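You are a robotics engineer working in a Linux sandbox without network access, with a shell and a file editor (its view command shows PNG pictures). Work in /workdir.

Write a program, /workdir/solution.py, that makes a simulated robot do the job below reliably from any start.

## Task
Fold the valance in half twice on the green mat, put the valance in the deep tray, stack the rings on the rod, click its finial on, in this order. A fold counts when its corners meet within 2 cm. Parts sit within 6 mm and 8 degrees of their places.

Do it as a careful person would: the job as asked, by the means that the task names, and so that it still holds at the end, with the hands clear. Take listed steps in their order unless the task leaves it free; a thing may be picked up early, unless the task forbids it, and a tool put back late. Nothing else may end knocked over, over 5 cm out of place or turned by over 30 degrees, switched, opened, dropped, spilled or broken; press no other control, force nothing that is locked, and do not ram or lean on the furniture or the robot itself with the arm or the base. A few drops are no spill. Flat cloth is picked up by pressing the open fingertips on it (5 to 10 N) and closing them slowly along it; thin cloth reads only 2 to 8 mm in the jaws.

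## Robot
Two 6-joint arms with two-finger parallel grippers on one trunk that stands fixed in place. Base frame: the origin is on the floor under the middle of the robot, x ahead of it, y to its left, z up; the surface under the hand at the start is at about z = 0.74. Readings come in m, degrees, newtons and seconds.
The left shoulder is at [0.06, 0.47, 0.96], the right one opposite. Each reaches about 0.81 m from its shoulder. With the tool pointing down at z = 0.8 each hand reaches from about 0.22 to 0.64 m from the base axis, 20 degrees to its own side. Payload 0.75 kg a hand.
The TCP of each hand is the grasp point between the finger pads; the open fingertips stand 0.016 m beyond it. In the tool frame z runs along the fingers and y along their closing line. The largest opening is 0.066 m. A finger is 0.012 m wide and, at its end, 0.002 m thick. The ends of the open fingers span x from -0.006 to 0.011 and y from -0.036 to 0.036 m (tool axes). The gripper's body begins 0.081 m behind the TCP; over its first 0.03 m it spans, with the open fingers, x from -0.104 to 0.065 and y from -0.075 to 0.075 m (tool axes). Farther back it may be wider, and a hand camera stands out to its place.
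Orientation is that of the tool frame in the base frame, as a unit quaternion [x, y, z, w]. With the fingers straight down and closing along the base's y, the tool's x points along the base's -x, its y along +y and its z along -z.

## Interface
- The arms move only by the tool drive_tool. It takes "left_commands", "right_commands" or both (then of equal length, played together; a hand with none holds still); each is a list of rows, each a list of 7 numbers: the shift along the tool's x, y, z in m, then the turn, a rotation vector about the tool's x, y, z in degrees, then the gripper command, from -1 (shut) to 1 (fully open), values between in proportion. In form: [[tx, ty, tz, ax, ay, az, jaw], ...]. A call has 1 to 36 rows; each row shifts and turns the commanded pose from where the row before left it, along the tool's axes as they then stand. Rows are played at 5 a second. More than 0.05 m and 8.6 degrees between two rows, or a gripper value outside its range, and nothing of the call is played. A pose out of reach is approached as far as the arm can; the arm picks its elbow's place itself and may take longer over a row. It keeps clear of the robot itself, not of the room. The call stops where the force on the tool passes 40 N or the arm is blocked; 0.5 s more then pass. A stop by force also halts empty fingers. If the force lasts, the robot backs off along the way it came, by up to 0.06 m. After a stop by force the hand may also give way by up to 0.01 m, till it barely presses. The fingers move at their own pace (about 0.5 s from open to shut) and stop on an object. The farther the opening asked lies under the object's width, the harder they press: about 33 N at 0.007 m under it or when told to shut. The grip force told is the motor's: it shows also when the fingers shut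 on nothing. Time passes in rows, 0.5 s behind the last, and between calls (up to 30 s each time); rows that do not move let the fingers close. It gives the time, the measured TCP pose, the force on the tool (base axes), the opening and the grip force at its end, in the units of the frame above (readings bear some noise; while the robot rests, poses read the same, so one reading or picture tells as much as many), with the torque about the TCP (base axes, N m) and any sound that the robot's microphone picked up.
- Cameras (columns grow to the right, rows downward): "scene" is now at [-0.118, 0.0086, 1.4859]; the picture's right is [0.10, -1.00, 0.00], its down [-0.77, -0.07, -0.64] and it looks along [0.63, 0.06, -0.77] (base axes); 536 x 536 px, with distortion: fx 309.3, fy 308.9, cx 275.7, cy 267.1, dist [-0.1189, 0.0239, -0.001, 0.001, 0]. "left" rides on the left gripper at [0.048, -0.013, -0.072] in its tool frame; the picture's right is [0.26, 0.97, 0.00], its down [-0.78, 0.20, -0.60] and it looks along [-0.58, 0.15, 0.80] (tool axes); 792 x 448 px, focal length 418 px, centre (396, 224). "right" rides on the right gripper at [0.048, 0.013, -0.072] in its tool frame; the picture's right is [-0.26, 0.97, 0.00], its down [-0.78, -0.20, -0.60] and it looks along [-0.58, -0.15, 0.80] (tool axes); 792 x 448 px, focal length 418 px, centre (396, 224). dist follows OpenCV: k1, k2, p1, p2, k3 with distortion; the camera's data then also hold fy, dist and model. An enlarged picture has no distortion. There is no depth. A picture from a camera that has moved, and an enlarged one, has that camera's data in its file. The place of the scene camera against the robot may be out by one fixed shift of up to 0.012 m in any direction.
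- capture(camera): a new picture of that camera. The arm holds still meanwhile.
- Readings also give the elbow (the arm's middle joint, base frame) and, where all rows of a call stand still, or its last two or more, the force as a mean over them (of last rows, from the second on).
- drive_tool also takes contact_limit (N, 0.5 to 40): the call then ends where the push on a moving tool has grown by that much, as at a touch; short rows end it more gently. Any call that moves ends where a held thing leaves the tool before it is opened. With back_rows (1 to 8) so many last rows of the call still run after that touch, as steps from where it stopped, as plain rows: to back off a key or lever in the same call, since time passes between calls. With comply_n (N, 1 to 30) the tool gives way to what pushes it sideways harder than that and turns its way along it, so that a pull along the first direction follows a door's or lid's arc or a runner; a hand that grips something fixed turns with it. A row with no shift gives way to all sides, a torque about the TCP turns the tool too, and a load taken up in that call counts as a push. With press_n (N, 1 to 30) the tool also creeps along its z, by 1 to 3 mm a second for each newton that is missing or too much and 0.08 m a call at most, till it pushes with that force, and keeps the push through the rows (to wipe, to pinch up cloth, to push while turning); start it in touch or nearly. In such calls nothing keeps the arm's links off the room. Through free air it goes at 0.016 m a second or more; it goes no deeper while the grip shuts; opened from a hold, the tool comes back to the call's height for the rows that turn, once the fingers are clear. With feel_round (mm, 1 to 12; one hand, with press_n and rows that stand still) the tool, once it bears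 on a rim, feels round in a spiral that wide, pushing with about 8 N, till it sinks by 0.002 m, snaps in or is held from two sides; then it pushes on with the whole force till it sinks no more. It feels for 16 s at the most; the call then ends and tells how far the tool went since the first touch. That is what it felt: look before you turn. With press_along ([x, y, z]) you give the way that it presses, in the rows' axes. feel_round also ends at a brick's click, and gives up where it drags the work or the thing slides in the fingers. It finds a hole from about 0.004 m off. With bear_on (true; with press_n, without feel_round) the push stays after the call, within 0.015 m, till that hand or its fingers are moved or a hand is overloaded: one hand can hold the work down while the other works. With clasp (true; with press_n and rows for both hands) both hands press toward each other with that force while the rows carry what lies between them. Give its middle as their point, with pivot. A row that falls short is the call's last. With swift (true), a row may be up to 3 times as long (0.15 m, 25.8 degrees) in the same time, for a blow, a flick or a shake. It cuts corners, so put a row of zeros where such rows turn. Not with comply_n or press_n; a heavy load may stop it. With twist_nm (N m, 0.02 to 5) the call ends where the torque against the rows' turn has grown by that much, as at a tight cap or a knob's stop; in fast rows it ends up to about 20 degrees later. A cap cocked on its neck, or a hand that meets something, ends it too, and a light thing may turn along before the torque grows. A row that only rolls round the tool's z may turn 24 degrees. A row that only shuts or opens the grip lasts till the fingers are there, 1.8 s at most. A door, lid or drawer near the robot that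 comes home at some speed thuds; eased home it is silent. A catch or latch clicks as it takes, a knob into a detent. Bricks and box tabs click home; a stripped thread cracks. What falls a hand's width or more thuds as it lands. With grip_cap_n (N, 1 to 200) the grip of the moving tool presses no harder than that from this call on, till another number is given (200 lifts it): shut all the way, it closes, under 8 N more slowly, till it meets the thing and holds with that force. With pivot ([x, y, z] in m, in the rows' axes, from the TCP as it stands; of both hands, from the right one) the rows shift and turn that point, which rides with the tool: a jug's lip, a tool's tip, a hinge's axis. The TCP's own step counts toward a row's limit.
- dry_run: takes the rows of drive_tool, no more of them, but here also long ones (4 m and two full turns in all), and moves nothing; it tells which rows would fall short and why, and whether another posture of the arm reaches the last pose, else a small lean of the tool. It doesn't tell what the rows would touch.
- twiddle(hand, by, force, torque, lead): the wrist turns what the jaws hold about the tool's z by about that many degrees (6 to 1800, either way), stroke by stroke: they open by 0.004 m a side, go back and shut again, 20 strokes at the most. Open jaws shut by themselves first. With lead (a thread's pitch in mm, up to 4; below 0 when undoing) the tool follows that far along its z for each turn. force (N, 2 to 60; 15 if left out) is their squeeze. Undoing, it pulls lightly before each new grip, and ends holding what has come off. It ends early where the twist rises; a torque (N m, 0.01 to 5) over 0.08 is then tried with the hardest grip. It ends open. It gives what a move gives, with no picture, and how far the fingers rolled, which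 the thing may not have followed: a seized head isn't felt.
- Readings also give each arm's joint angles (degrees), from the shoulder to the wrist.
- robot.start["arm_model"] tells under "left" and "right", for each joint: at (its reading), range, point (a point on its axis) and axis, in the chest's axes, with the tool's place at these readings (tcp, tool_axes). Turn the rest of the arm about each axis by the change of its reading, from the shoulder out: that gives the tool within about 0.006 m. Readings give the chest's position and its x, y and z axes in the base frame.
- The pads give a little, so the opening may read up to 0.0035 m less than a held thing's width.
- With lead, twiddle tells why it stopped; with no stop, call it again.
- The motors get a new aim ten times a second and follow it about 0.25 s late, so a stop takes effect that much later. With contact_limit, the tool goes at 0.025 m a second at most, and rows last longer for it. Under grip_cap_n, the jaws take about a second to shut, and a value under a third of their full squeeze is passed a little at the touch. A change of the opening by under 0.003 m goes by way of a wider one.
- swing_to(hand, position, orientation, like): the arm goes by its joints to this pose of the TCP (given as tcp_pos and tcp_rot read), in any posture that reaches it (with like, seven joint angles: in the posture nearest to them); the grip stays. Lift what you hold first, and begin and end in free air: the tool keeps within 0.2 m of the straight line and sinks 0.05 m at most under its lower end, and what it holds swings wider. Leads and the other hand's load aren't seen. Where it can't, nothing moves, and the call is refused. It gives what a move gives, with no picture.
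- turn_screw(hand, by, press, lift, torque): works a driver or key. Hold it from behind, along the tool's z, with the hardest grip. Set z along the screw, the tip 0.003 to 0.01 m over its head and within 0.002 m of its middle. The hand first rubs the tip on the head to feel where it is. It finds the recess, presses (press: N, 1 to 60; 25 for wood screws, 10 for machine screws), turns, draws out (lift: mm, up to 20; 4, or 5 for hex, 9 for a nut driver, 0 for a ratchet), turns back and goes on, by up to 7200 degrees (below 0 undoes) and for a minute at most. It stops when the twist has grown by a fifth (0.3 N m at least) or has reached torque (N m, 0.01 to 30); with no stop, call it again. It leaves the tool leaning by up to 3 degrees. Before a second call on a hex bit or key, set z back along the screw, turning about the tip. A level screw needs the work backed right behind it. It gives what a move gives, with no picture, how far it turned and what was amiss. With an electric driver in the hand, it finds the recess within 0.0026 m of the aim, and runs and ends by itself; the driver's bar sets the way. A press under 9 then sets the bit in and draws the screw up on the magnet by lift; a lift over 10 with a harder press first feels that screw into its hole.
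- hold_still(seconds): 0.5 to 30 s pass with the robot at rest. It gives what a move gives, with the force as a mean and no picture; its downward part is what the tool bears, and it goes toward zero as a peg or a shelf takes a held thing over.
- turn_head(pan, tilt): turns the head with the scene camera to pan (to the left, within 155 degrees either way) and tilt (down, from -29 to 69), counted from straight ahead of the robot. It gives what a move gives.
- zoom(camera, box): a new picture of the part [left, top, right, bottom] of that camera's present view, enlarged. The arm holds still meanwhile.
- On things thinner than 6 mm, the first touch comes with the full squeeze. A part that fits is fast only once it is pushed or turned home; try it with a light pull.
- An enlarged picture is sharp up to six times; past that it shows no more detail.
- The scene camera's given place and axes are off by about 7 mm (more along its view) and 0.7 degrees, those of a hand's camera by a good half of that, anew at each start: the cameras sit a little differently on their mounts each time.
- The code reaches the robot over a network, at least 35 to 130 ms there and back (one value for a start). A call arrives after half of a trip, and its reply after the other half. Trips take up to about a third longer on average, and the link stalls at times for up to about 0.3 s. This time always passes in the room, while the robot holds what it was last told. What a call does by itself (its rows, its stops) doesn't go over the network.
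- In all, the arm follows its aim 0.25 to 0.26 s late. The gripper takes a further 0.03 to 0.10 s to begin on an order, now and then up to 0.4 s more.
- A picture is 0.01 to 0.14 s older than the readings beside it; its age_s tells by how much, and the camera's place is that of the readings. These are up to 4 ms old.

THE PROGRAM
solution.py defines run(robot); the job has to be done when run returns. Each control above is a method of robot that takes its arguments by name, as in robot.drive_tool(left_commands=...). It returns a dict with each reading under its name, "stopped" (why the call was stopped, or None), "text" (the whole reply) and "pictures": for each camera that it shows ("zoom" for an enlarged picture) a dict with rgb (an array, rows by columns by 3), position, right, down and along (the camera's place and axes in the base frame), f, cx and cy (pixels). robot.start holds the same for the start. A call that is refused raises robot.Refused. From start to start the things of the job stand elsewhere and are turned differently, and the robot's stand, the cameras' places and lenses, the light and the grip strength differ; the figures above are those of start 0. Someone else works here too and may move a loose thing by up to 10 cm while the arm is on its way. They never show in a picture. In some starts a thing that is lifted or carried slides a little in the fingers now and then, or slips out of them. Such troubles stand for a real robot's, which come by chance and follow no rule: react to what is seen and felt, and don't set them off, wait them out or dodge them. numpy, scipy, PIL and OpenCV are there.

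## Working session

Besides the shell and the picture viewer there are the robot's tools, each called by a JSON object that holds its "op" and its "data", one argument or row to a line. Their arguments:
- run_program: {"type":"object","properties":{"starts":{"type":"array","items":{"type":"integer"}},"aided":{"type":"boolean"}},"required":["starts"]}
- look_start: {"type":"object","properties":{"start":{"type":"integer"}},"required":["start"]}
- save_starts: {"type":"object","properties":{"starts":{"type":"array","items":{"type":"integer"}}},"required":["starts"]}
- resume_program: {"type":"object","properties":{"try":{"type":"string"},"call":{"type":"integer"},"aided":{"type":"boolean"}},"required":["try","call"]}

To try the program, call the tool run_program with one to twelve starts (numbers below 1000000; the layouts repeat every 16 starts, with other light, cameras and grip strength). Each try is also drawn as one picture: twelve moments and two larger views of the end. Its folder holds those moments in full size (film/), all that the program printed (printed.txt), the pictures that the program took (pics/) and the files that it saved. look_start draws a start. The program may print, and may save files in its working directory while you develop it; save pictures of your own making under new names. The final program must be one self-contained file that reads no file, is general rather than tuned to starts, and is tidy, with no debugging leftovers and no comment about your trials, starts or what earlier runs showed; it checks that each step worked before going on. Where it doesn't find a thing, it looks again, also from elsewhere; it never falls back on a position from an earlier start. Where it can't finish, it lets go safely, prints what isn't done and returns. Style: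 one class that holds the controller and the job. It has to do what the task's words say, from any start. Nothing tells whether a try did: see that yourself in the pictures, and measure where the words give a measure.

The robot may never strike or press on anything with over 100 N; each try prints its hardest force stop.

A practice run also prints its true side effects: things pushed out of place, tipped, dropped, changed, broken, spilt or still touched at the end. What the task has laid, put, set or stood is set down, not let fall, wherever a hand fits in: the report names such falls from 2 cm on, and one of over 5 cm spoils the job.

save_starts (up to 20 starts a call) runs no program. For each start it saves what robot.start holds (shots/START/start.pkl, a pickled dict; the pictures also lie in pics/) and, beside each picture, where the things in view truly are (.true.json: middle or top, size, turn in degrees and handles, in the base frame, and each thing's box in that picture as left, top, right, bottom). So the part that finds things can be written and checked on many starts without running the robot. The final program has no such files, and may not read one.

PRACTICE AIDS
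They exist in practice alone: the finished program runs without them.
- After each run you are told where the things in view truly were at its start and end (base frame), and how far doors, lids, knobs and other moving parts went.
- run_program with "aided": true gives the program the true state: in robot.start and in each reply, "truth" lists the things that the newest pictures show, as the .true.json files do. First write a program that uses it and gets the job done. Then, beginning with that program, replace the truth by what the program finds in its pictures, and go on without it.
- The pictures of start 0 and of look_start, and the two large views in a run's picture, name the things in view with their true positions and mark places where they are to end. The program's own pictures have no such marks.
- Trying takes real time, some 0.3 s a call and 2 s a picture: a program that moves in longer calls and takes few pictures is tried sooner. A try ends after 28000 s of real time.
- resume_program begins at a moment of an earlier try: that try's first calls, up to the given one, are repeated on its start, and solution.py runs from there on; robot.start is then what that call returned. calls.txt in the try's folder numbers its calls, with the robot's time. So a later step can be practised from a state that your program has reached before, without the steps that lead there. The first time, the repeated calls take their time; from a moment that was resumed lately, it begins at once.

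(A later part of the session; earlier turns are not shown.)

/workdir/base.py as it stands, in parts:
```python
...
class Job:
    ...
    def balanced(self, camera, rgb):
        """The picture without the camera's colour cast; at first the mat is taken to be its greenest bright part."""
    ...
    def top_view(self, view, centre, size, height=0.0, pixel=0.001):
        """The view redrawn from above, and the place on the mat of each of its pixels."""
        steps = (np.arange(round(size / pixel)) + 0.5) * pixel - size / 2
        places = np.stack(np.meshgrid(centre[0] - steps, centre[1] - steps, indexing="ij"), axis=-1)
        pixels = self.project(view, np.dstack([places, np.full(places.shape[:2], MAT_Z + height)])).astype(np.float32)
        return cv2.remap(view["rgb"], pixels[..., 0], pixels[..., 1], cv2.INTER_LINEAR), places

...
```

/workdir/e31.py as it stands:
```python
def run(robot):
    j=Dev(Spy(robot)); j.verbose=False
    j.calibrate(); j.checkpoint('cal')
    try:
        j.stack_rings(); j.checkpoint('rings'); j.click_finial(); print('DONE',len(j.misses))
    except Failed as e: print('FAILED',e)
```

{"op": "run_program", "data": {
  "starts": [1,7,9,11,13],
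  "aided": true
}}

```text
start 1: the program ran to its end; ended at 181 s after 163 calls; force stops 0; side effects: none; picture: runs/047_start1/film.png
truly, at the start (base frame, m): valance middle [0.434, 0.012, 0.746], its own corners [[0.379, -0.011, 0.742], [0.331, -0.234, 0.745], [0.425, 0.038, 0.754], [0.553, 0.255, 0.742]], 60% lying open; green mat top [0.612, 0.019, 0.74], turned -90.0 degrees; order tray top [0.424, -0.367, 0.745], turned -87.0 degrees; curtain ring rod middle [0.518, 0.31, 0.785], turned -88.0 degrees; curtain ring middle [0.314, 0.292, 0.75], turned 15.0 degrees; curtain ring middle [0.425, 0.269, 0.75], turned -77.0 degrees; curtain ring middle [0.402, 0.348, 0.75], turned -133.0 degrees; curtain ring middle [0.417, 0.468, 0.745], turned -103.0 degrees; curtain ring middle [0.626, 0.294, 0.745], turned 119.0 degrees; ball finial middle [0.306, 0.545, 0.755], turned 1.0 degrees; curtain ring tray middle [0.35, 0.316, 0.744], turned -91.0 degrees; deep tray middle [0.424, -0.367, 0.755], turned -87.0 degrees
truly, at the end (base frame, m): valance middle [0.434, 0.012, 0.746], its own corners [[0.379, -0.011, 0.742], [0.331, -0.234, 0.745], [0.425, 0.038, 0.754], [0.553, 0.255, 0.742]], 60% lying open; green mat top [0.612, 0.019, 0.74], turned -90.0 degrees; order tray top [0.424, -0.367, 0.745], turned -87.0 degrees; curtain ring rod middle [0.518, 0.31, 0.785], turned -88.0 degrees; curtain ring middle [0.516, 0.309, 0.803], turned 32.0 degrees; curtain ring middle [0.517, 0.308, 0.782], turned -47.0 degrees; curtain ring middle [0.516, 0.309, 0.793], turned -131.0 degrees; curtain ring middle [0.517, 0.309, 0.772], turned -123.0 degrees; curtain ring middle [0.517, 0.309, 0.761], turned 120.0 degrees; ball finial middle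 [0.518, 0.31, 0.834], turned -18.0 degrees; curtain ring tray middle [0.35, 0.316, 0.744], turned -91.0 degrees; deep tray middle [0.424, -0.367, 0.755], turned -87.0 degrees; bobbin case middle [0.35, -0.62, 0.747], turned -90.0 degrees; hem guide middle [0.275, -0.664, 0.748], turned -90.0 degrees; bobbin cover middle [0.445, -0.625, 0.758], turned -90.0 degrees; wound bobbin middle [0.35, -0.69, 0.746], turned -90.0 degrees
CHECKPOINT cal call 20
CHECKPOINT rings call 137
DONE 7

start 7: the program ran to its end; ended at 181 s after 156 calls; force stops 0; side effects: none; picture: runs/047_start7/film.png
truly, at the start (base frame, m): valance middle [0.484, 0.061, 0.746], its own corners [[0.429, 0.039, 0.742], [0.381, -0.185, 0.745], [0.475, 0.087, 0.754], [0.603, 0.305, 0.742]], 60% lying open; green mat top [0.662, 0.069, 0.74], turned -90.0 degrees; order tray top [0.481, -0.342, 0.745], turned -92.0 degrees; curtain ring rod middle [0.572, 0.378, 0.785], turned -83.0 degrees; curtain ring middle [0.331, 0.412, 0.75], turned -101.0 degrees; curtain ring middle [0.531, 0.566, 0.745], turned -132.0 degrees; curtain ring middle [0.535, 0.462, 0.745], turned -94.0 degrees; curtain ring middle [0.406, 0.329, 0.75], turned 119.0 degrees; curtain ring middle [0.435, 0.403, 0.75], turned 25.0 degrees; ball finial middle [0.68, 0.358, 0.755], turned -26.0 degrees; curtain ring tray middle [0.381, 0.369, 0.744], turned -101.0 degrees; deep tray middle [0.481, -0.342, 0.755], turned -92.0 degrees
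truly, at the end (base frame, m): valance middle [0.484, 0.061, 0.746], its own corners [[0.429, 0.039, 0.742], [0.381, -0.185, 0.745], [0.475, 0.087, 0.754], [0.603, 0.305, 0.742]], 60% lying open; green mat top [0.662, 0.069, 0.74], turned -90.0 degrees; order tray top [0.481, -0.342, 0.745], turned -92.0 degrees; curtain ring rod middle [0.572, 0.378, 0.785], turned -83.0 degrees; curtain ring middle [0.574, 0.378, 0.803], turned -100.0 degrees; curtain ring middle [0.571, 0.379, 0.772], turned -152.0 degrees; curtain ring middle [0.572, 0.379, 0.761], turned -73.0 degrees; curtain ring middle [0.574, 0.377, 0.793], turned 129.0 degrees; curtain ring middle [0.572, 0.378, 0.782], turned -34.0 degrees; ball finial middle [0.572, 0.378, 0.834], turned -25.0 degrees; curtain ring tray middle [0.382, 0.369, 0.744], turned -101.0 degrees; hem guide middle [0.325, -0.614, 0.748], turned -90.0 degrees; bobbin case middle [0.4, -0.57, 0.747], turned -90.0 degrees; wound bobbin middle [0.4, -0.64, 0.746], turned -90.0 degrees; deep tray middle [0.481, -0.342, 0.755], turned -92.0 degrees; bobbin cover middle [0.495, -0.575, 0.758], turned -90.0 degrees
CHECKPOINT cal call 20
CHECKPOINT rings call 128
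DONE 6

start 9: the program ran to its end; ended at 180 s after 153 calls; force stops 0; side effects: none; picture: runs/047_start9/film.png
truly, at the start (base frame, m): valance middle [0.434, 0.012, 0.746], its own corners [[0.379, -0.011, 0.742], [0.331, -0.234, 0.745], [0.425, 0.038, 0.754], [0.553, 0.255, 0.742]], 60% lying open; green mat top [0.612, 0.019, 0.74], turned -90.0 degrees; order tray top [0.433, -0.38, 0.745], turned -98.0 degrees; curtain ring rod middle [0.514, 0.314, 0.785], turned -89.0 degrees; curtain ring middle [0.412, 0.452, 0.745], turned -120.0 degrees; curtain ring middle [0.328, 0.283, 0.75], turned 123.0 degrees; curtain ring middle [0.358, 0.569, 0.745], turned 171.0 degrees; curtain ring middle [0.52, 0.408, 0.745], turned -6.0 degrees; curtain ring middle [0.613, 0.26, 0.745], turned -108.0 degrees; ball finial middle [0.257, 0.308, 0.76], turned -91.0 degrees; curtain ring tray middle [0.341, 0.322, 0.744], turned -94.0 degrees; deep tray middle [0.433, -0.38, 0.755], turned -98.0 degrees
truly, at the end (base frame, m): valance middle [0.434, 0.012, 0.746], its own corners [[0.379, -0.011, 0.742], [0.331, -0.234, 0.745], [0.425, 0.038, 0.754], [0.553, 0.255, 0.742]], 60% lying open; green mat top [0.612, 0.019, 0.74], turned -90.0 degrees; order tray top [0.433, -0.38, 0.745], turned -98.0 degrees; curtain ring rod middle [0.514, 0.314, 0.785], turned -89.0 degrees; curtain ring middle [0.513, 0.313, 0.782], turned -139.0 degrees; curtain ring middle [0.514, 0.313, 0.803], turned 155.0 degrees; curtain ring middle [0.513, 0.312, 0.793], turned 63.0 degrees; curtain ring middle [0.513, 0.314, 0.772], turned 27.0 degrees; curtain ring middle [0.512, 0.314, 0.761], turned -107.0 degrees; ball finial middle [0.514, 0.314, 0.834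], turned -99.0 degrees; curtain ring tray middle [0.34, 0.322, 0.744], turned -94.0 degrees; deep tray middle [0.433, -0.38, 0.755], turned -98.0 degrees; bobbin case middle [0.35, -0.62, 0.747], turned -90.0 degrees; hem guide middle [0.275, -0.664, 0.748], turned -90.0 degrees; bobbin cover middle [0.445, -0.625, 0.758], turned -90.0 degrees; wound bobbin middle [0.35, -0.69, 0.746], turned -90.0 degrees
CHECKPOINT cal call 20
CHECKPOINT rings call 126
DONE 6

start 11: the program ran to its end; ended at 174 s after 154 calls; force stops 0; side effects: none; picture: runs/047_start11/film.png
truly, at the start (base frame, m): valance middle [0.434, 0.011, 0.746], its own corners [[0.379, -0.011, 0.742], [0.331, -0.235, 0.745], [0.425, 0.037, 0.754], [0.553, 0.255, 0.742]], 60% lying open; green mat top [0.612, 0.019, 0.74], turned -90.0 degrees; order tray top [0.428, -0.372, 0.745], turned -94.0 degrees; curtain ring rod middle [0.569, 0.324, 0.785], turned 2.0 degrees; curtain ring middle [0.308, 0.503, 0.745], turned 86.0 degrees; curtain ring middle [0.259, 0.285, 0.75], turned -83.0 degrees; curtain ring middle [0.252, 0.367, 0.75], turned 97.0 degrees; curtain ring middle [0.482, 0.349, 0.745], turned 53.0 degrees; curtain ring middle [0.546, 0.498, 0.745], turned -42.0 degrees; ball finial middle [0.325, 0.295, 0.76], turned -115.0 degrees; curtain ring tray middle [0.324, 0.329, 0.744], turned -83.0 degrees; deep tray middle [0.428, -0.372, 0.755], turned -94.0 degrees
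truly, at the end (base frame, m): valance middle [0.434, 0.011, 0.746], its own corners [[0.379, -0.011, 0.742], [0.331, -0.235, 0.745], [0.425, 0.037, 0.754], [0.553, 0.255, 0.742]], 60% lying open; green mat top [0.612, 0.019, 0.74], turned -90.0 degrees; order tray top [0.428, -0.372, 0.745], turned -94.0 degrees; curtain ring rod middle [0.569, 0.324, 0.785], turned 2.0 degrees; curtain ring middle [0.569, 0.322, 0.782], turned 64.0 degrees; curtain ring middle [0.57, 0.322, 0.793], turned -79.0 degrees; curtain ring middle [0.57, 0.323, 0.803], turned 171.0 degrees; curtain ring middle [0.569, 0.324, 0.772], turned 57.0 degrees; curtain ring middle [0.569, 0.325, 0.761], turned -58.0 degrees; ball finial middle [0.569, 0.324, 0.834], turned -101.0 degrees; curtain ring tray middle [0.324, 0.329, 0.744], turned -83.0 degrees; deep tray middle [0.428, -0.372, 0.755], turned -94.0 degrees; bobbin case middle [0.35, -0.62, 0.747], turned -90.0 degrees; hem guide middle [0.275, -0.664, 0.748], turned -90.0 degrees; bobbin cover middle [0.445, -0.625, 0.758], turned -90.0 degrees; wound bobbin middle [0.35, -0.69, 0.746], turned -90.0 degrees
CHECKPOINT cal call 20
CHECKPOINT rings call 126
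DONE 6

start 13: the program ran to its end; ended at 182 s after 164 calls; force stops 0; side effects: none; picture: runs/047_start13/film.png
truly, at the start (base frame, m): valance middle [0.434, 0.111, 0.746], its own corners [[0.379, 0.089, 0.742], [0.331, -0.135, 0.745], [0.425, 0.137, 0.754], [0.553, 0.355, 0.742]], 60% lying open; green mat top [0.612, 0.119, 0.74], turned -90.0 degrees; order tray top [0.385, -0.279, 0.745], turned -94.0 degrees; curtain ring rod middle [0.517, 0.483, 0.785], turned -1.0 degrees; curtain ring middle [0.392, 0.601, 0.745], turned 141.0 degrees; curtain ring middle [0.273, 0.375, 0.75], turned -85.0 degrees; curtain ring middle [0.422, 0.373, 0.75], turned 163.0 degrees; curtain ring middle [0.622, 0.487, 0.745], turned -118.0 degrees; curtain ring middle [0.531, 0.391, 0.745], turned -131.0 degrees; ball finial middle [0.282, 0.552, 0.755], turned -98.0 degrees; curtain ring tray middle [0.34, 0.415, 0.744], turned -85.0 degrees; deep tray middle [0.385, -0.279, 0.755], turned -94.0 degrees
truly, at the end (base frame, m): valance middle [0.434, 0.111, 0.746], its own corners [[0.379, 0.089, 0.742], [0.331, -0.135, 0.745], [0.425, 0.137, 0.754], [0.553, 0.355, 0.742]], 60% lying open; green mat top [0.612, 0.119, 0.74], turned -90.0 degrees; order tray top [0.385, -0.279, 0.745], turned -94.0 degrees; curtain ring rod middle [0.517, 0.483, 0.785], turned -1.0 degrees; curtain ring middle [0.517, 0.483, 0.793], turned 122.0 degrees; curtain ring middle [0.517, 0.483, 0.803], turned -65.0 degrees; curtain ring middle [0.516, 0.483, 0.782], turned 174.0 degrees; curtain ring middle [0.517, 0.483, 0.761], turned -116.0 degrees; curtain ring middle [0.517, 0.484, 0.772], turned -61.0 degrees; ball finial middle [0.517, 0.483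, 0.834], turned -117.0 degrees; curtain ring tray middle [0.34, 0.415, 0.744], turned -85.0 degrees; hem guide middle [0.275, -0.564, 0.748], turned -90.0 degrees; bobbin case middle [0.35, -0.52, 0.747], turned -90.0 degrees; wound bobbin middle [0.35, -0.59, 0.746], turned -90.0 degrees; deep tray middle [0.385, -0.279, 0.755], turned -94.0 degrees; bobbin cover middle [0.445, -0.525, 0.758], turned -90.0 degrees
CHECKPOINT cal call 20
CHECKPOINT rings call 135
DONE 7
```

```bash
cd /workdir; grep -h "aim finial\|^peg\|^press\|missed\|nudge\|not there\|hover finial" runs/047_start*/log.txt | cut -c1-150; for f in e15 e16 e21 e27 e28; do echo "## $f"; cat $f.py; done
```

```text
nudge
hover finial 1.01 [ 0.1 -0.2]
aim finial moved in hand [ 1.1 -0.2 -0.9] gap 32.5 err [ 0.7 -0.6 -0.6] tilt 0 rod err [ 0.1 -2. ] hand-where [ 0.1  0.3 -0.1]
peg 0 0 foot 80.1 #157 t=174 [('l', [512.0, 309.0, 86.0], 0.6, 32.5, 32.4)]
press #158 t=175 [('l', [513.0, 309.0, 83.0], 15.8, 32.5, 32.2)]
hover finial 0.67 [-0.1 -0.5]
aim finial moved in hand [ 1.  -0.1 -0.9] gap 32.5 err [ 0.6 -0.1 -0.8] tilt 1 rod err [ 0.6 -0.8] hand-where [-0.1  0.1  0.1]
peg 0 0 foot 80.9 #148 t=167 [('l', [573.0, 325.0, 86.0], 0.5, 32.5, 28.5)]
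press #149 t=168 [('l', [573.0, 324.0, 82.0], 14.5, 32.5, 28.9)]
nudge
hover finial 1.16 [0.  0.4]
aim finial moved in hand [-0.2  0.3 -0.9] gap 32.2 err [-0.2 -0.2 -0.9] tilt 0 rod err [ 0.8 -0.4] hand-where [ 0.1 -0.3  0.2]
peg 0 0 foot 79.8 #158 t=175 [('l', [513.0, 478.0, 86.0], 0.1, 32.2, 33.3)]
press #159 t=176 [('l', [514.0, 478.0, 83.0], 15.8, 32.2, 32.5)]
hover finial 1.03 [-0.4 -0. ]
aim finial moved in hand [ 0.6 -0.8 -0.8] gap 32.599999999999994 err [ 0.9 -0.2 -0.9] tilt 0 rod err [ 0.1 -0.2] hand-where [ 0.2 -0.1 -0. ]
peg 0 0 foot 79.0 #150 t=173 [('l', [573.0, 380.0, 83.0], 1.4, 32.6, 23.6)]
press #151 t=175 [('l', [574.0, 380.0, 81.0], 14.2, 32.6, 23.4)]
hover finial 0.78 [0.2 0. ]
aim finial moved in hand [ 0.3 -0.6 -0.9] gap 32.300000000000004 err [ 0.3 -0.8 -0.5] tilt 0 rod err [ 0.9 -1.6] hand-where [0.1 0.3 0.1]
peg 0 0 foot 80.6 #147 t=173 [('l', [520.0, 316.0, 87.0], 0.6, 32.3, 32.7)]
press #148 t=175 [('l', [520.0, 316.0, 84.0], 15.3, 32.3, 32.4)]
## e15
def run(robot):
    j=Dev.restore(robot,'/workdir/runs/007_start0/ck_cal.pkl'); j.verbose=False
    C,B=np.array([0.423,0.083]),np.array([0.329,-0.189])
    e,f=np.array([0.92,0.39]),np.array([-0.24,0.97])
    j.pleat({'left':(C+[0.032,-0.028],np.array([1.0,0])),'right':(B+0.028*e+0.024*f,f)},gap=0.036,z={'left':0.002,'right':-0.002})
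    j.held={'left':j.downward((0,0,0),-90)[:3,:3],'right':j.downward((0,0,0),90)[:3,:3]}
    print(j.goal['right'])
    j.move({h:j.shifted(j.goal[h],0.08*UP) for h in HANDS},speed=0.12); j.st('lift')
    y=0.035; span=0.285
    j.tour(j.bar((0.40,y),-30,0.25,0.26),j.bar((0.30,y),0,0.48,0.275))
    j.tour(j.bar((0.215,y),0,0.50,span),speed=0.1,rest=5); j.st('hang'); j.snap('hang',(0.35,0.03),0.9)
    j.checkpoint('hang')
    j.tour(j.bar((0.235,y),0,0.46,span),j.bar((0.33,y),0,0.385,span),j.bar((0.55,y),0,0.17,span),j.bar((0.66,y),0,0.06,span),j.bar((0.70,y),0,0.02,span),speed=0.15)
    j.st('laid'); j.snap('laid',(0.48,0.03),0.7); print(j.goal['left'],j.state['left_joint angles'],j.state['right_joint angles'])
    j.grip(HANDS,0.024,2)
    j.move({h:j.shifted(j.goal[h],[0.01,0,0.06]) for h in HANDS},speed=0.12)
    j.tour(j.bar((0.6,y),0,0.15,span),{h:j.rest_pose(h) for h in HANDS})
    j.snap('flat',(0.48,0.03),0.65)
    j.checkpoint('flat')
## e16
def run(robot):
    j=Dev.restore(robot,'/workdir/runs/020_start0/ck_flat.pkl'); j.verbose=False
    k=j.see_cloth((0.5,0.04),0.65); o=k['outline']
    A,D=j.extreme(o,(-1,-1)),j.extreme(o,(-1,1)); print(A*1000,D*1000)
    H={'left':j.along(o,D,-1,0.2385,0.016),'right':j.along(o,A,1,0.2385,0.016)}; print([np.r_[v]*1000 for v in H.values()])
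    j.pleat(H,gap=0.04)
    u=j.unit(H['left'][0]-H['right'][0]); hd=np.degrees(np.arctan2(-u[0],u[1]))
    span=j.take(hd)+0.004; y=0.035
    j.tour(j.bar((0.5,y),0,0.10,span),j.bar((0.45,y),0,0.27,span),speed=0.15)
    j.st('lift'); j.snap('lift',(0.55,0.03),0.8,HANDS)
    j.tour(j.bar((0.225,y),0,0.25,span),speed=0.15,rest=4)
    j.tour(j.bar((0.24,y),0,0.225,span),j.bar((0.35,y),0,0.14,span),j.bar((0.45,y),0,0.045,span),j.bar((0.48,y),0,0.012,span),speed=0.12)
    j.grip(HANDS,0.024,2)
    j.tour(j.bar((0.515,y),0,0.02,span),j.bar((0.515,y),0,0.1,span),speed=0.1)
    j.move({h:j.rest_pose(h) for h in HANDS})
    j.snap('done',(0.42,0.03),0.5); j.landed('done',((3,2),(0,1)),np.array([1.,0]))
    j.checkpoint('fold1')
## e21
def run(robot):
    j=Dev.restore(robot,'/workdir/runs/021_start0/ck_fold1.pkl'); j.verbose=False
    n,f=np.array([0.2485,0.0303]),np.array([0.4916,0.035]); d=j.unit(f-n)
    hd=np.degrees(np.arctan2(*d[::-1]))
    R=lambda s,z:j.downward(j.at(n+s*d,z),hd+180)
    L=j.downward(j.at(f-0.018*d,-0.002),hd); L=j.reachable('left',L,-L[:3,1])
    j.move({'left':j.downward(j.at((0.45,0.2),0.15),0),'right':[j.downward(j.at((0.3,-0.1),0.15),120)][0]})
    j.move({'right':[R(0.03,0.08),R(0.03,0.03)]},gap=0.04); j.move({'right':R(0.03,0.001)},speed=0.05); j.st('on')
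    j.move({'right':R(0.062,0.001)},speed=0.03); j.st('dragged')
    j.move({'right':[R(0.062,0.025),R(0.015,0.03)]},speed=0.1)
    pass
    j.pleat2({'left':L,'right':R(0.015,-0.002)},gap=0.04)
    j.snap('shut',(0,0),0,HANDS)
    if min(j.state[h+"_finger_gap"] for h in HANDS)<0.0005: return
    span=j.take(hd-90)+0.002; m=(j.goal['left']+j.goal['right'])[:2,3]/2; print(span)
    j.tour(j.bar(m,hd-90,0.10,span),j.bar(m,-90,0.20,span),speed=0.12)
    j.st('lift'); j.snap('lift',(0.45,0.03),0.7,HANDS)
    x=m[0]+0.0
    j.tour(j.bar((x,0.13),-90,0.185,span),speed=0.12,rest=4); j.st('hang')
    j.checkpoint('hang')
    j.tour(j.bar((x,0.118),-90,0.16,span),j.bar((x,0.04),-90,0.10,span),j.bar((x,-0.02),-90,0.045,span),j.bar((x,-0.05),-90,0.014,span),speed=0.1)
    j.st('laid'); j.snap('laid',(0.4,0.03),0.5)
    j.grip(HANDS,0.028,2)
    j.tour(j.bar((x,-0.08),-90,0.025,span),j.bar((x,-0.08),-90,0.1,span),speed=0.1)
    j.move({'left':j.downward(j.at((0.45,0.25),0.15),0),'right':j.downward(j.at((0.3,-0.15),0.15),120)})
    j.move({h:j.rest_pose(h) for h in HANDS})
    j.snap('done',(0.4,0.03),0.4); j.spread()
    j.checkpoint('fold2')
## e27
def run(robot):
    j=Dev.restore(robot,'/workdir/runs/028_start0/ck_hang.pkl'); j.verbose=False
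    span=0.2121; x=0.369; y0=0.018
    j.tour(j.bar((x,y0+0.192),-90,0.185,span),speed=0.12,rest=4); j.st('hang'); j.snap('hang',(0.45,0.15),0.6)
    j.tour(*[j.bar((x,y0+a),-90,h,span) for a,h in((0.18,0.16),(0.102,0.10),(0.042,0.045),(0.012,0.014))],speed=0.1)
    j.grip(HANDS,0.028,2)
    j.tour(j.bar((x,y0-0.018),-90,0.025,span),j.bar((x,y0-0.018),-90,0.1,span),speed=0.1)
    T=np.array([0.425,-0.344]); u=np.array([np.sin(np.radians(12)),np.cos(np.radians(12))])
    P=lambda p,h,yaw=-12:j.downward(j.at(p,h),yaw)
    j.move({'left':j.downward(j.at((0.45,0.3),0.2),0),'right':j.downward(j.at((0.3,-0.15),0.15),90)})
    w=T+0.1175*u
    j.move({'right':[P(w,0.12),P(w,0.05)]},gap=0.024)
    j.move({'right':P(w,0.016)},speed=0.08)
    j.grip(['right'],0.0,3,grip_cap_n=200)
    j.move({'right':P((0.372,y0-0.035),0.016,0)},speed=0.1,rest=2)
    j.grip(['right'],0.02,2)
    j.move({'right':[P((0.372,y0-0.035),0.1,0),P((0.4,-0.25),0.15,0)]},speed=0.15)
    j.snap('done',(0.38,0.0),0.5); j.spread(); print(j.truth('order tray'))
    k=j.see_cloth((0.38,0.1),0.4); o=k['outline']
    for xx in (0.275,0.32,0.37,0.42,0.475): print(xx,o[np.abs(o[:,0]-xx)<0.001][:,1].min())
    print(o.min(0),o.max(0))
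    j.checkpoint('fold2')
## e28
def run(robot):
    j=Dev.restore(robot,'/workdir/runs/034_start0/ck_fold2.pkl'); j.verbose=False
    y=np.array([0,1.])
    j.move({'left':j.downward(j.at((0.3,0.15),0.15),-120),'right':j.downward(j.at((0.45,-0.1),0.15),0)})
    j.scoop3({'left':(np.array([0.275,0.020]),y,180),'right':(np.array([0.473,0.018]),y,0)},tilt=16,depth=0.019,out=0.005)
    j.snap('shut',(0,0),0,HANDS)
    def bar(yy,h,tilt=0):
        return {hd:j.reachable(hd,j.downward(j.at((x,yy),h),yaw),np.array([-1.,0,0]) if hd=='left' else None) for hd,x,yaw in (('left',0.274,180),('right',0.474,0))}
    j.tour(bar(0.04,0.08),bar(0.10,0.18),bar(0.08,0.23),bar(-0.02,0.23),speed=0.12); j.st('high'); j.snap('high',(0.45,0.0),0.6)
    a=-0.02
    j.tour(bar(a,0.19),speed=0.1,rest=3); j.st('hang'); j.snap('hang',(0.45,0.0),0.6,HANDS)
    j.tour(bar(a-0.012,0.165),bar(a-0.09,0.105),bar(a-0.15,0.05),bar(a-0.18,0.019),speed=0.1); j.st('laid')
    j.grip(HANDS,0.024,2)
    j.tour(bar(a-0.195,0.04),bar(a-0.195,0.1),speed=0.1)
    j.move({'left':j.downward(j.at((0.3,0.15),0.15),-120),'right':j.downward(j.at((0.45,-0.4),0.15),0)})
    j.snap('done',(0.38,-0.13),0.4); j.spread()
```

```bash
cd /workdir; cat > t_cl2.py <<'E'
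import pickle,cv2,numpy as np,subprocess
subprocess.run('cat src/[0-8]*.py > base.py',shell=True)
from base import *
ims=[]
for s in (1,6):
    D=pickle.load(open(f'runs/037_start{s}/D.pkl','rb')); j=Job.__new__(Job); j.gains={}; j.stacked=0
    v=D['cloth']; v['rgb']=j.balanced('scene',v['rgb'])
    t=[t for k,t in D['truth'].items() if k[0]=='valance'][0]; c=np.array(t['own_corners'])+D['off']; m=np.array(t['centre'])+D['off']
    rgb,pl=j.top_view(v,m[:2],0.62,0.004,0.0008); im=np.clip(rgb,0,255).astype(np.uint8)[...,::-1].copy()
    for p in c: cv2.circle(im,tuple(np.int32((pl[0,0]-p[:2])[::-1]/0.0008)),4,(0,0,255),1)
    ims.append(im[130:-130])
cv2.imwrite('v/t.png',np.hstack(ims))
E
python3 t_cl2.py
```

```text
(no output)
```

View /workdir/v/t.png

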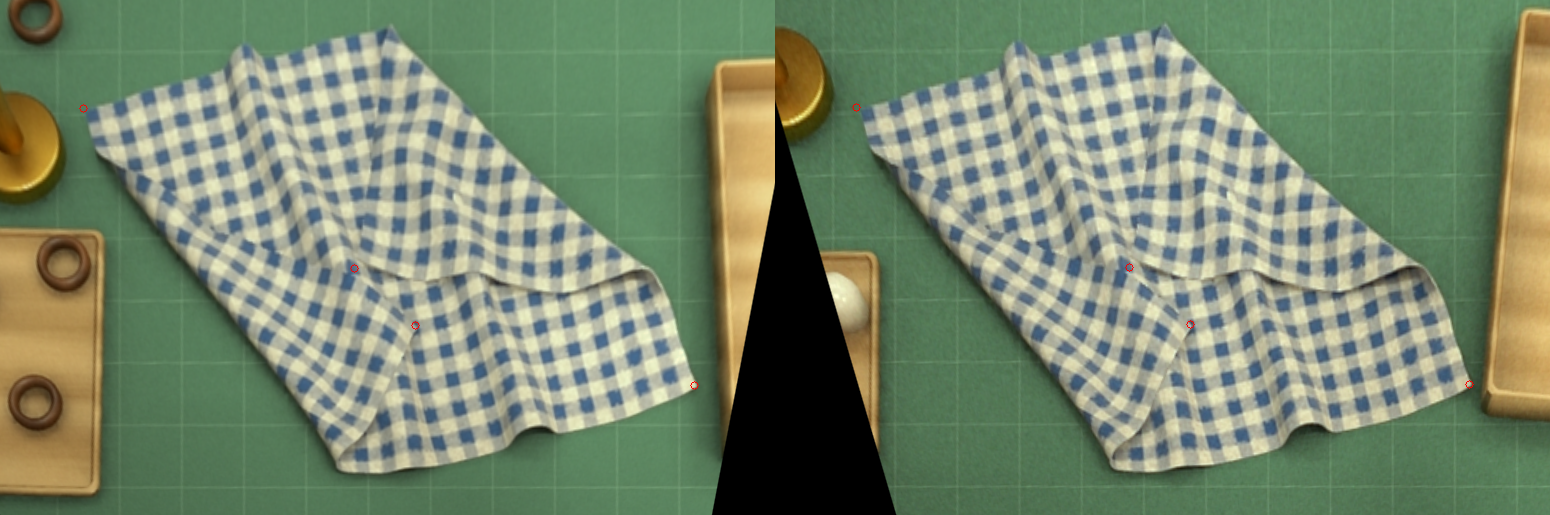

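View /workdir/start0/pics/000_scene.png

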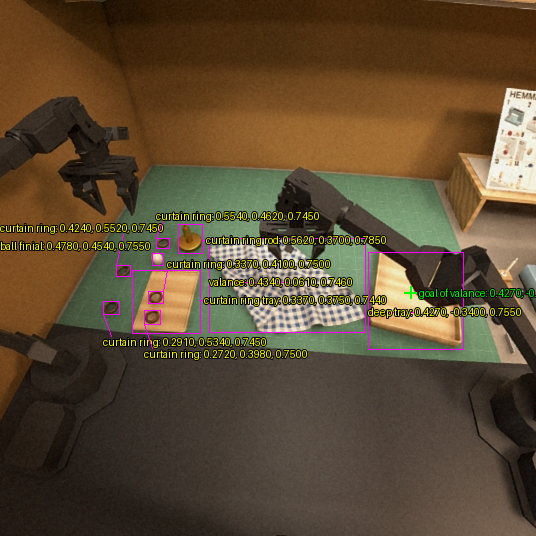

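```bash
cd /workdir; ls -ld --time-style=full-iso runs/047_start*/solution.py runs/047_start*/film.png | awk '{print $7,$9}'; nproc; python3 - <<'E'
import json,glob,numpy as np
np.set_printoptions(precision=0,suppress=True,linewidth=200)
def corners(t,size):
    a=np.radians(t['yaw']+90); R=np.array([[np.cos(a),-np.sin(a)],[np.sin(a),np.cos(a)]])
    return np.array([R@(np.array([x,y])*size/2) for x in(-1,1) for y in (-1,1)])+t['centre'][:2]
for s in list(range(16)):
    t=json.load(open(f'shots/{s}/pics/000_scene.true.json')); t=t if isinstance(t,list) else t.get('things',t)
    G=lambda n:[x for x in t if x['name']==n]
    v=G('valance')[0]['centre']; dx,dy=v[0]-0.434,v[1]-0.012
    T=(G('deep tray') or G('order tray'))[0]; c=corners(T,np.array([0.3,0.24])); r=corners(G('curtain ring tray')[0],np.array([0.21,0.15]))
    rod=np.array(G('curtain ring rod')[0]['centre'][:2]); lo=min((x['centre'][:2] for x in G('curtain ring')+G('ball finial') if x['centre'][2]<0.748 or (x['name'][0]=='b' and x['centre'][2]<0.757)),key=lambda p:p[1])
    print(s,'d',np.array([dx,dy])*1000,'tray',np.array(T['centre'][:2])*1000,round(T['yaw']+90),'left',round(c[:,1].max()*1000),'near',round(c[:,0].min()*1000),'ringtray right',round(r[:,1].min()*1000),'rod',rod*1000,'loose',np.array(lo)*1000)
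E
```

```text
00:00:00.000000000 runs/047_start1/film.png
21:36:55.086645537 runs/047_start1/solution.py
00:00:00.000000000 runs/047_start11/film.png
21:36:56.089997835 runs/047_start11/solution.py
00:00:00.000000000 runs/047_start13/film.png
21:36:56.412708515 runs/047_start13/solution.py
00:00:00.000000000 runs/047_start7/film.png
21:36:55.572128994 runs/047_start7/solution.py
00:00:00.000000000 runs/047_start9/film.png
21:36:55.426542990 runs/047_start9/solution.py
2
0 d [ 0. 49.] tray [ 427. -340.] -12 left -191 near 255 ringtray right 295 rod [562. 370.] loose [478. 454.]
1 d [0. 0.] tray [ 424. -367.] 3 left -239 near 268 ringtray right 239 rod [518. 310.] loose [626. 294.]
2 d [0. 0.] tray [ 403. -368.] 2 left -243 near 249 ringtray right 245 rod [515. 310.] loose [564. 398.]
3 d [ 0. -1.] tray [ 405. -377.] -4 left -247 near 247 ringtray right 234 rod [578. 329.] loose [475. 334.]Traceback (most recent call last):
  File "<stdin>", line 10, in <module>
IndexError: list index out of range
```

```bash
cd /workdir; cat > t_lay.py <<'E'
import json,glob,numpy as np
np.set_printoptions(precision=0,suppress=True,linewidth=200)
def corners(t,size):
    a=np.radians(t['yaw']+90); R=np.array([[np.cos(a),-np.sin(a)],[np.sin(a),np.cos(a)]])
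    return np.array([R@(np.array([x,y])*size/2) for x in(-1,1) for y in (-1,1)])+t['centre'][:2]
for s in list(range(4,16)):
    t=[]
    for f in glob.glob(f'shots/{s}/pics/*.true.json')+sum((glob.glob(f'shots/{k}/pics/*.true.json') for k in range(100,140) if k%16==s),[]):
        u=json.load(open(f)); t+=u if isinstance(u,list) else u.get('things',u)
    G=lambda n:[x for x in t if x['name']==n]
    v=G('valance')[0]['centre']; dx,dy=v[0]-0.434,v[1]-0.012
    T=(G('deep tray') or G('order tray') or [dict(centre=[0,0],yaw=0)])[0]; c=corners(T,np.array([0.3,0.24])); r=corners(G('curtain ring tray')[0],np.array([0.21,0.15]))
    rod=np.array(G('curtain ring rod')[0]['centre'][:2]); lo=min((x['centre'][:2] for x in G('curtain ring')+G('ball finial') if x['centre'][2]<0.748 or (x['name'][0]=='b' and x['centre'][2]<0.757)),key=lambda p:p[1])
    print(s,'d',np.array([dx,dy])*1000,'tray',np.array(T['centre'][:2])*1000,round(T['yaw']+90),'left',round(c[:,1].max()*1000),'near',round(c[:,0].min()*1000),'ringtray right',round(r[:,1].min()*1000),'rod',rod*1000,'loose',np.array(lo)*1000)
E
python3 t_lay.py
```

```text
4 d [ 0. -1.] tray [ 416. -393.] 0 left -273 near 266 ringtray right 235 rod [509. 308.] loose [595. 374.]
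5 d [ 0. -1.] tray [ 449. -380.] 8 left -240 near 284 ringtray right 221 rod [546. 359.] loose [371. 455.]
6 d [ 49. 100.] tray [ 496. -274.] -5 left -141 near 336 ringtray right 340 rod [617. 416.] loose [575. 513.]
7 d [50. 49.] tray [ 481. -342.] -2 left -217 near 327 ringtray right 275 rod [572. 378.] loose [680. 358.]
8 d [ 0. -1.] tray [ 408. -383.] -4 left -253 near 250 ringtray right 264 rod [540. 323.] loose [587. 468.]
9 d [0. 0.] tray [ 433. -380.] -8 left -240 near 268 ringtray right 240 rod [514. 314.] loose [613. 260.]
10 d [ -1. 100.] tray [ 423. -280.] 7 left -143 near 259 ringtray right 326 rod [515. 410.] loose [544. 495.]
11 d [ 0. -1.] tray [ 428. -372.] -4 left -242 near 270 ringtray right 242 rod [569. 324.] loose [482. 349.]
12 d [ 0. -1.] tray [ 443. -374.] -3 left -246 near 287 ringtray right 236 rod [564. 403.] loose [493. 271.]
13 d [ 0. 99.] tray [ 385. -279.] -4 left -149 near 227 ringtray right 331 rod [517. 483.] loose [531. 391.]
14 d [ 0. -1.] tray [ 446. -391.] 9 left -249 near 279 ringtray right 236 rod [626. 327.] loose [512. 278.]
15 d [-19.   1.] tray [ 387. -390.] 2 left -265 near 233 ringtray right 254 rod [521. 307.] loose [613. 345.]
```

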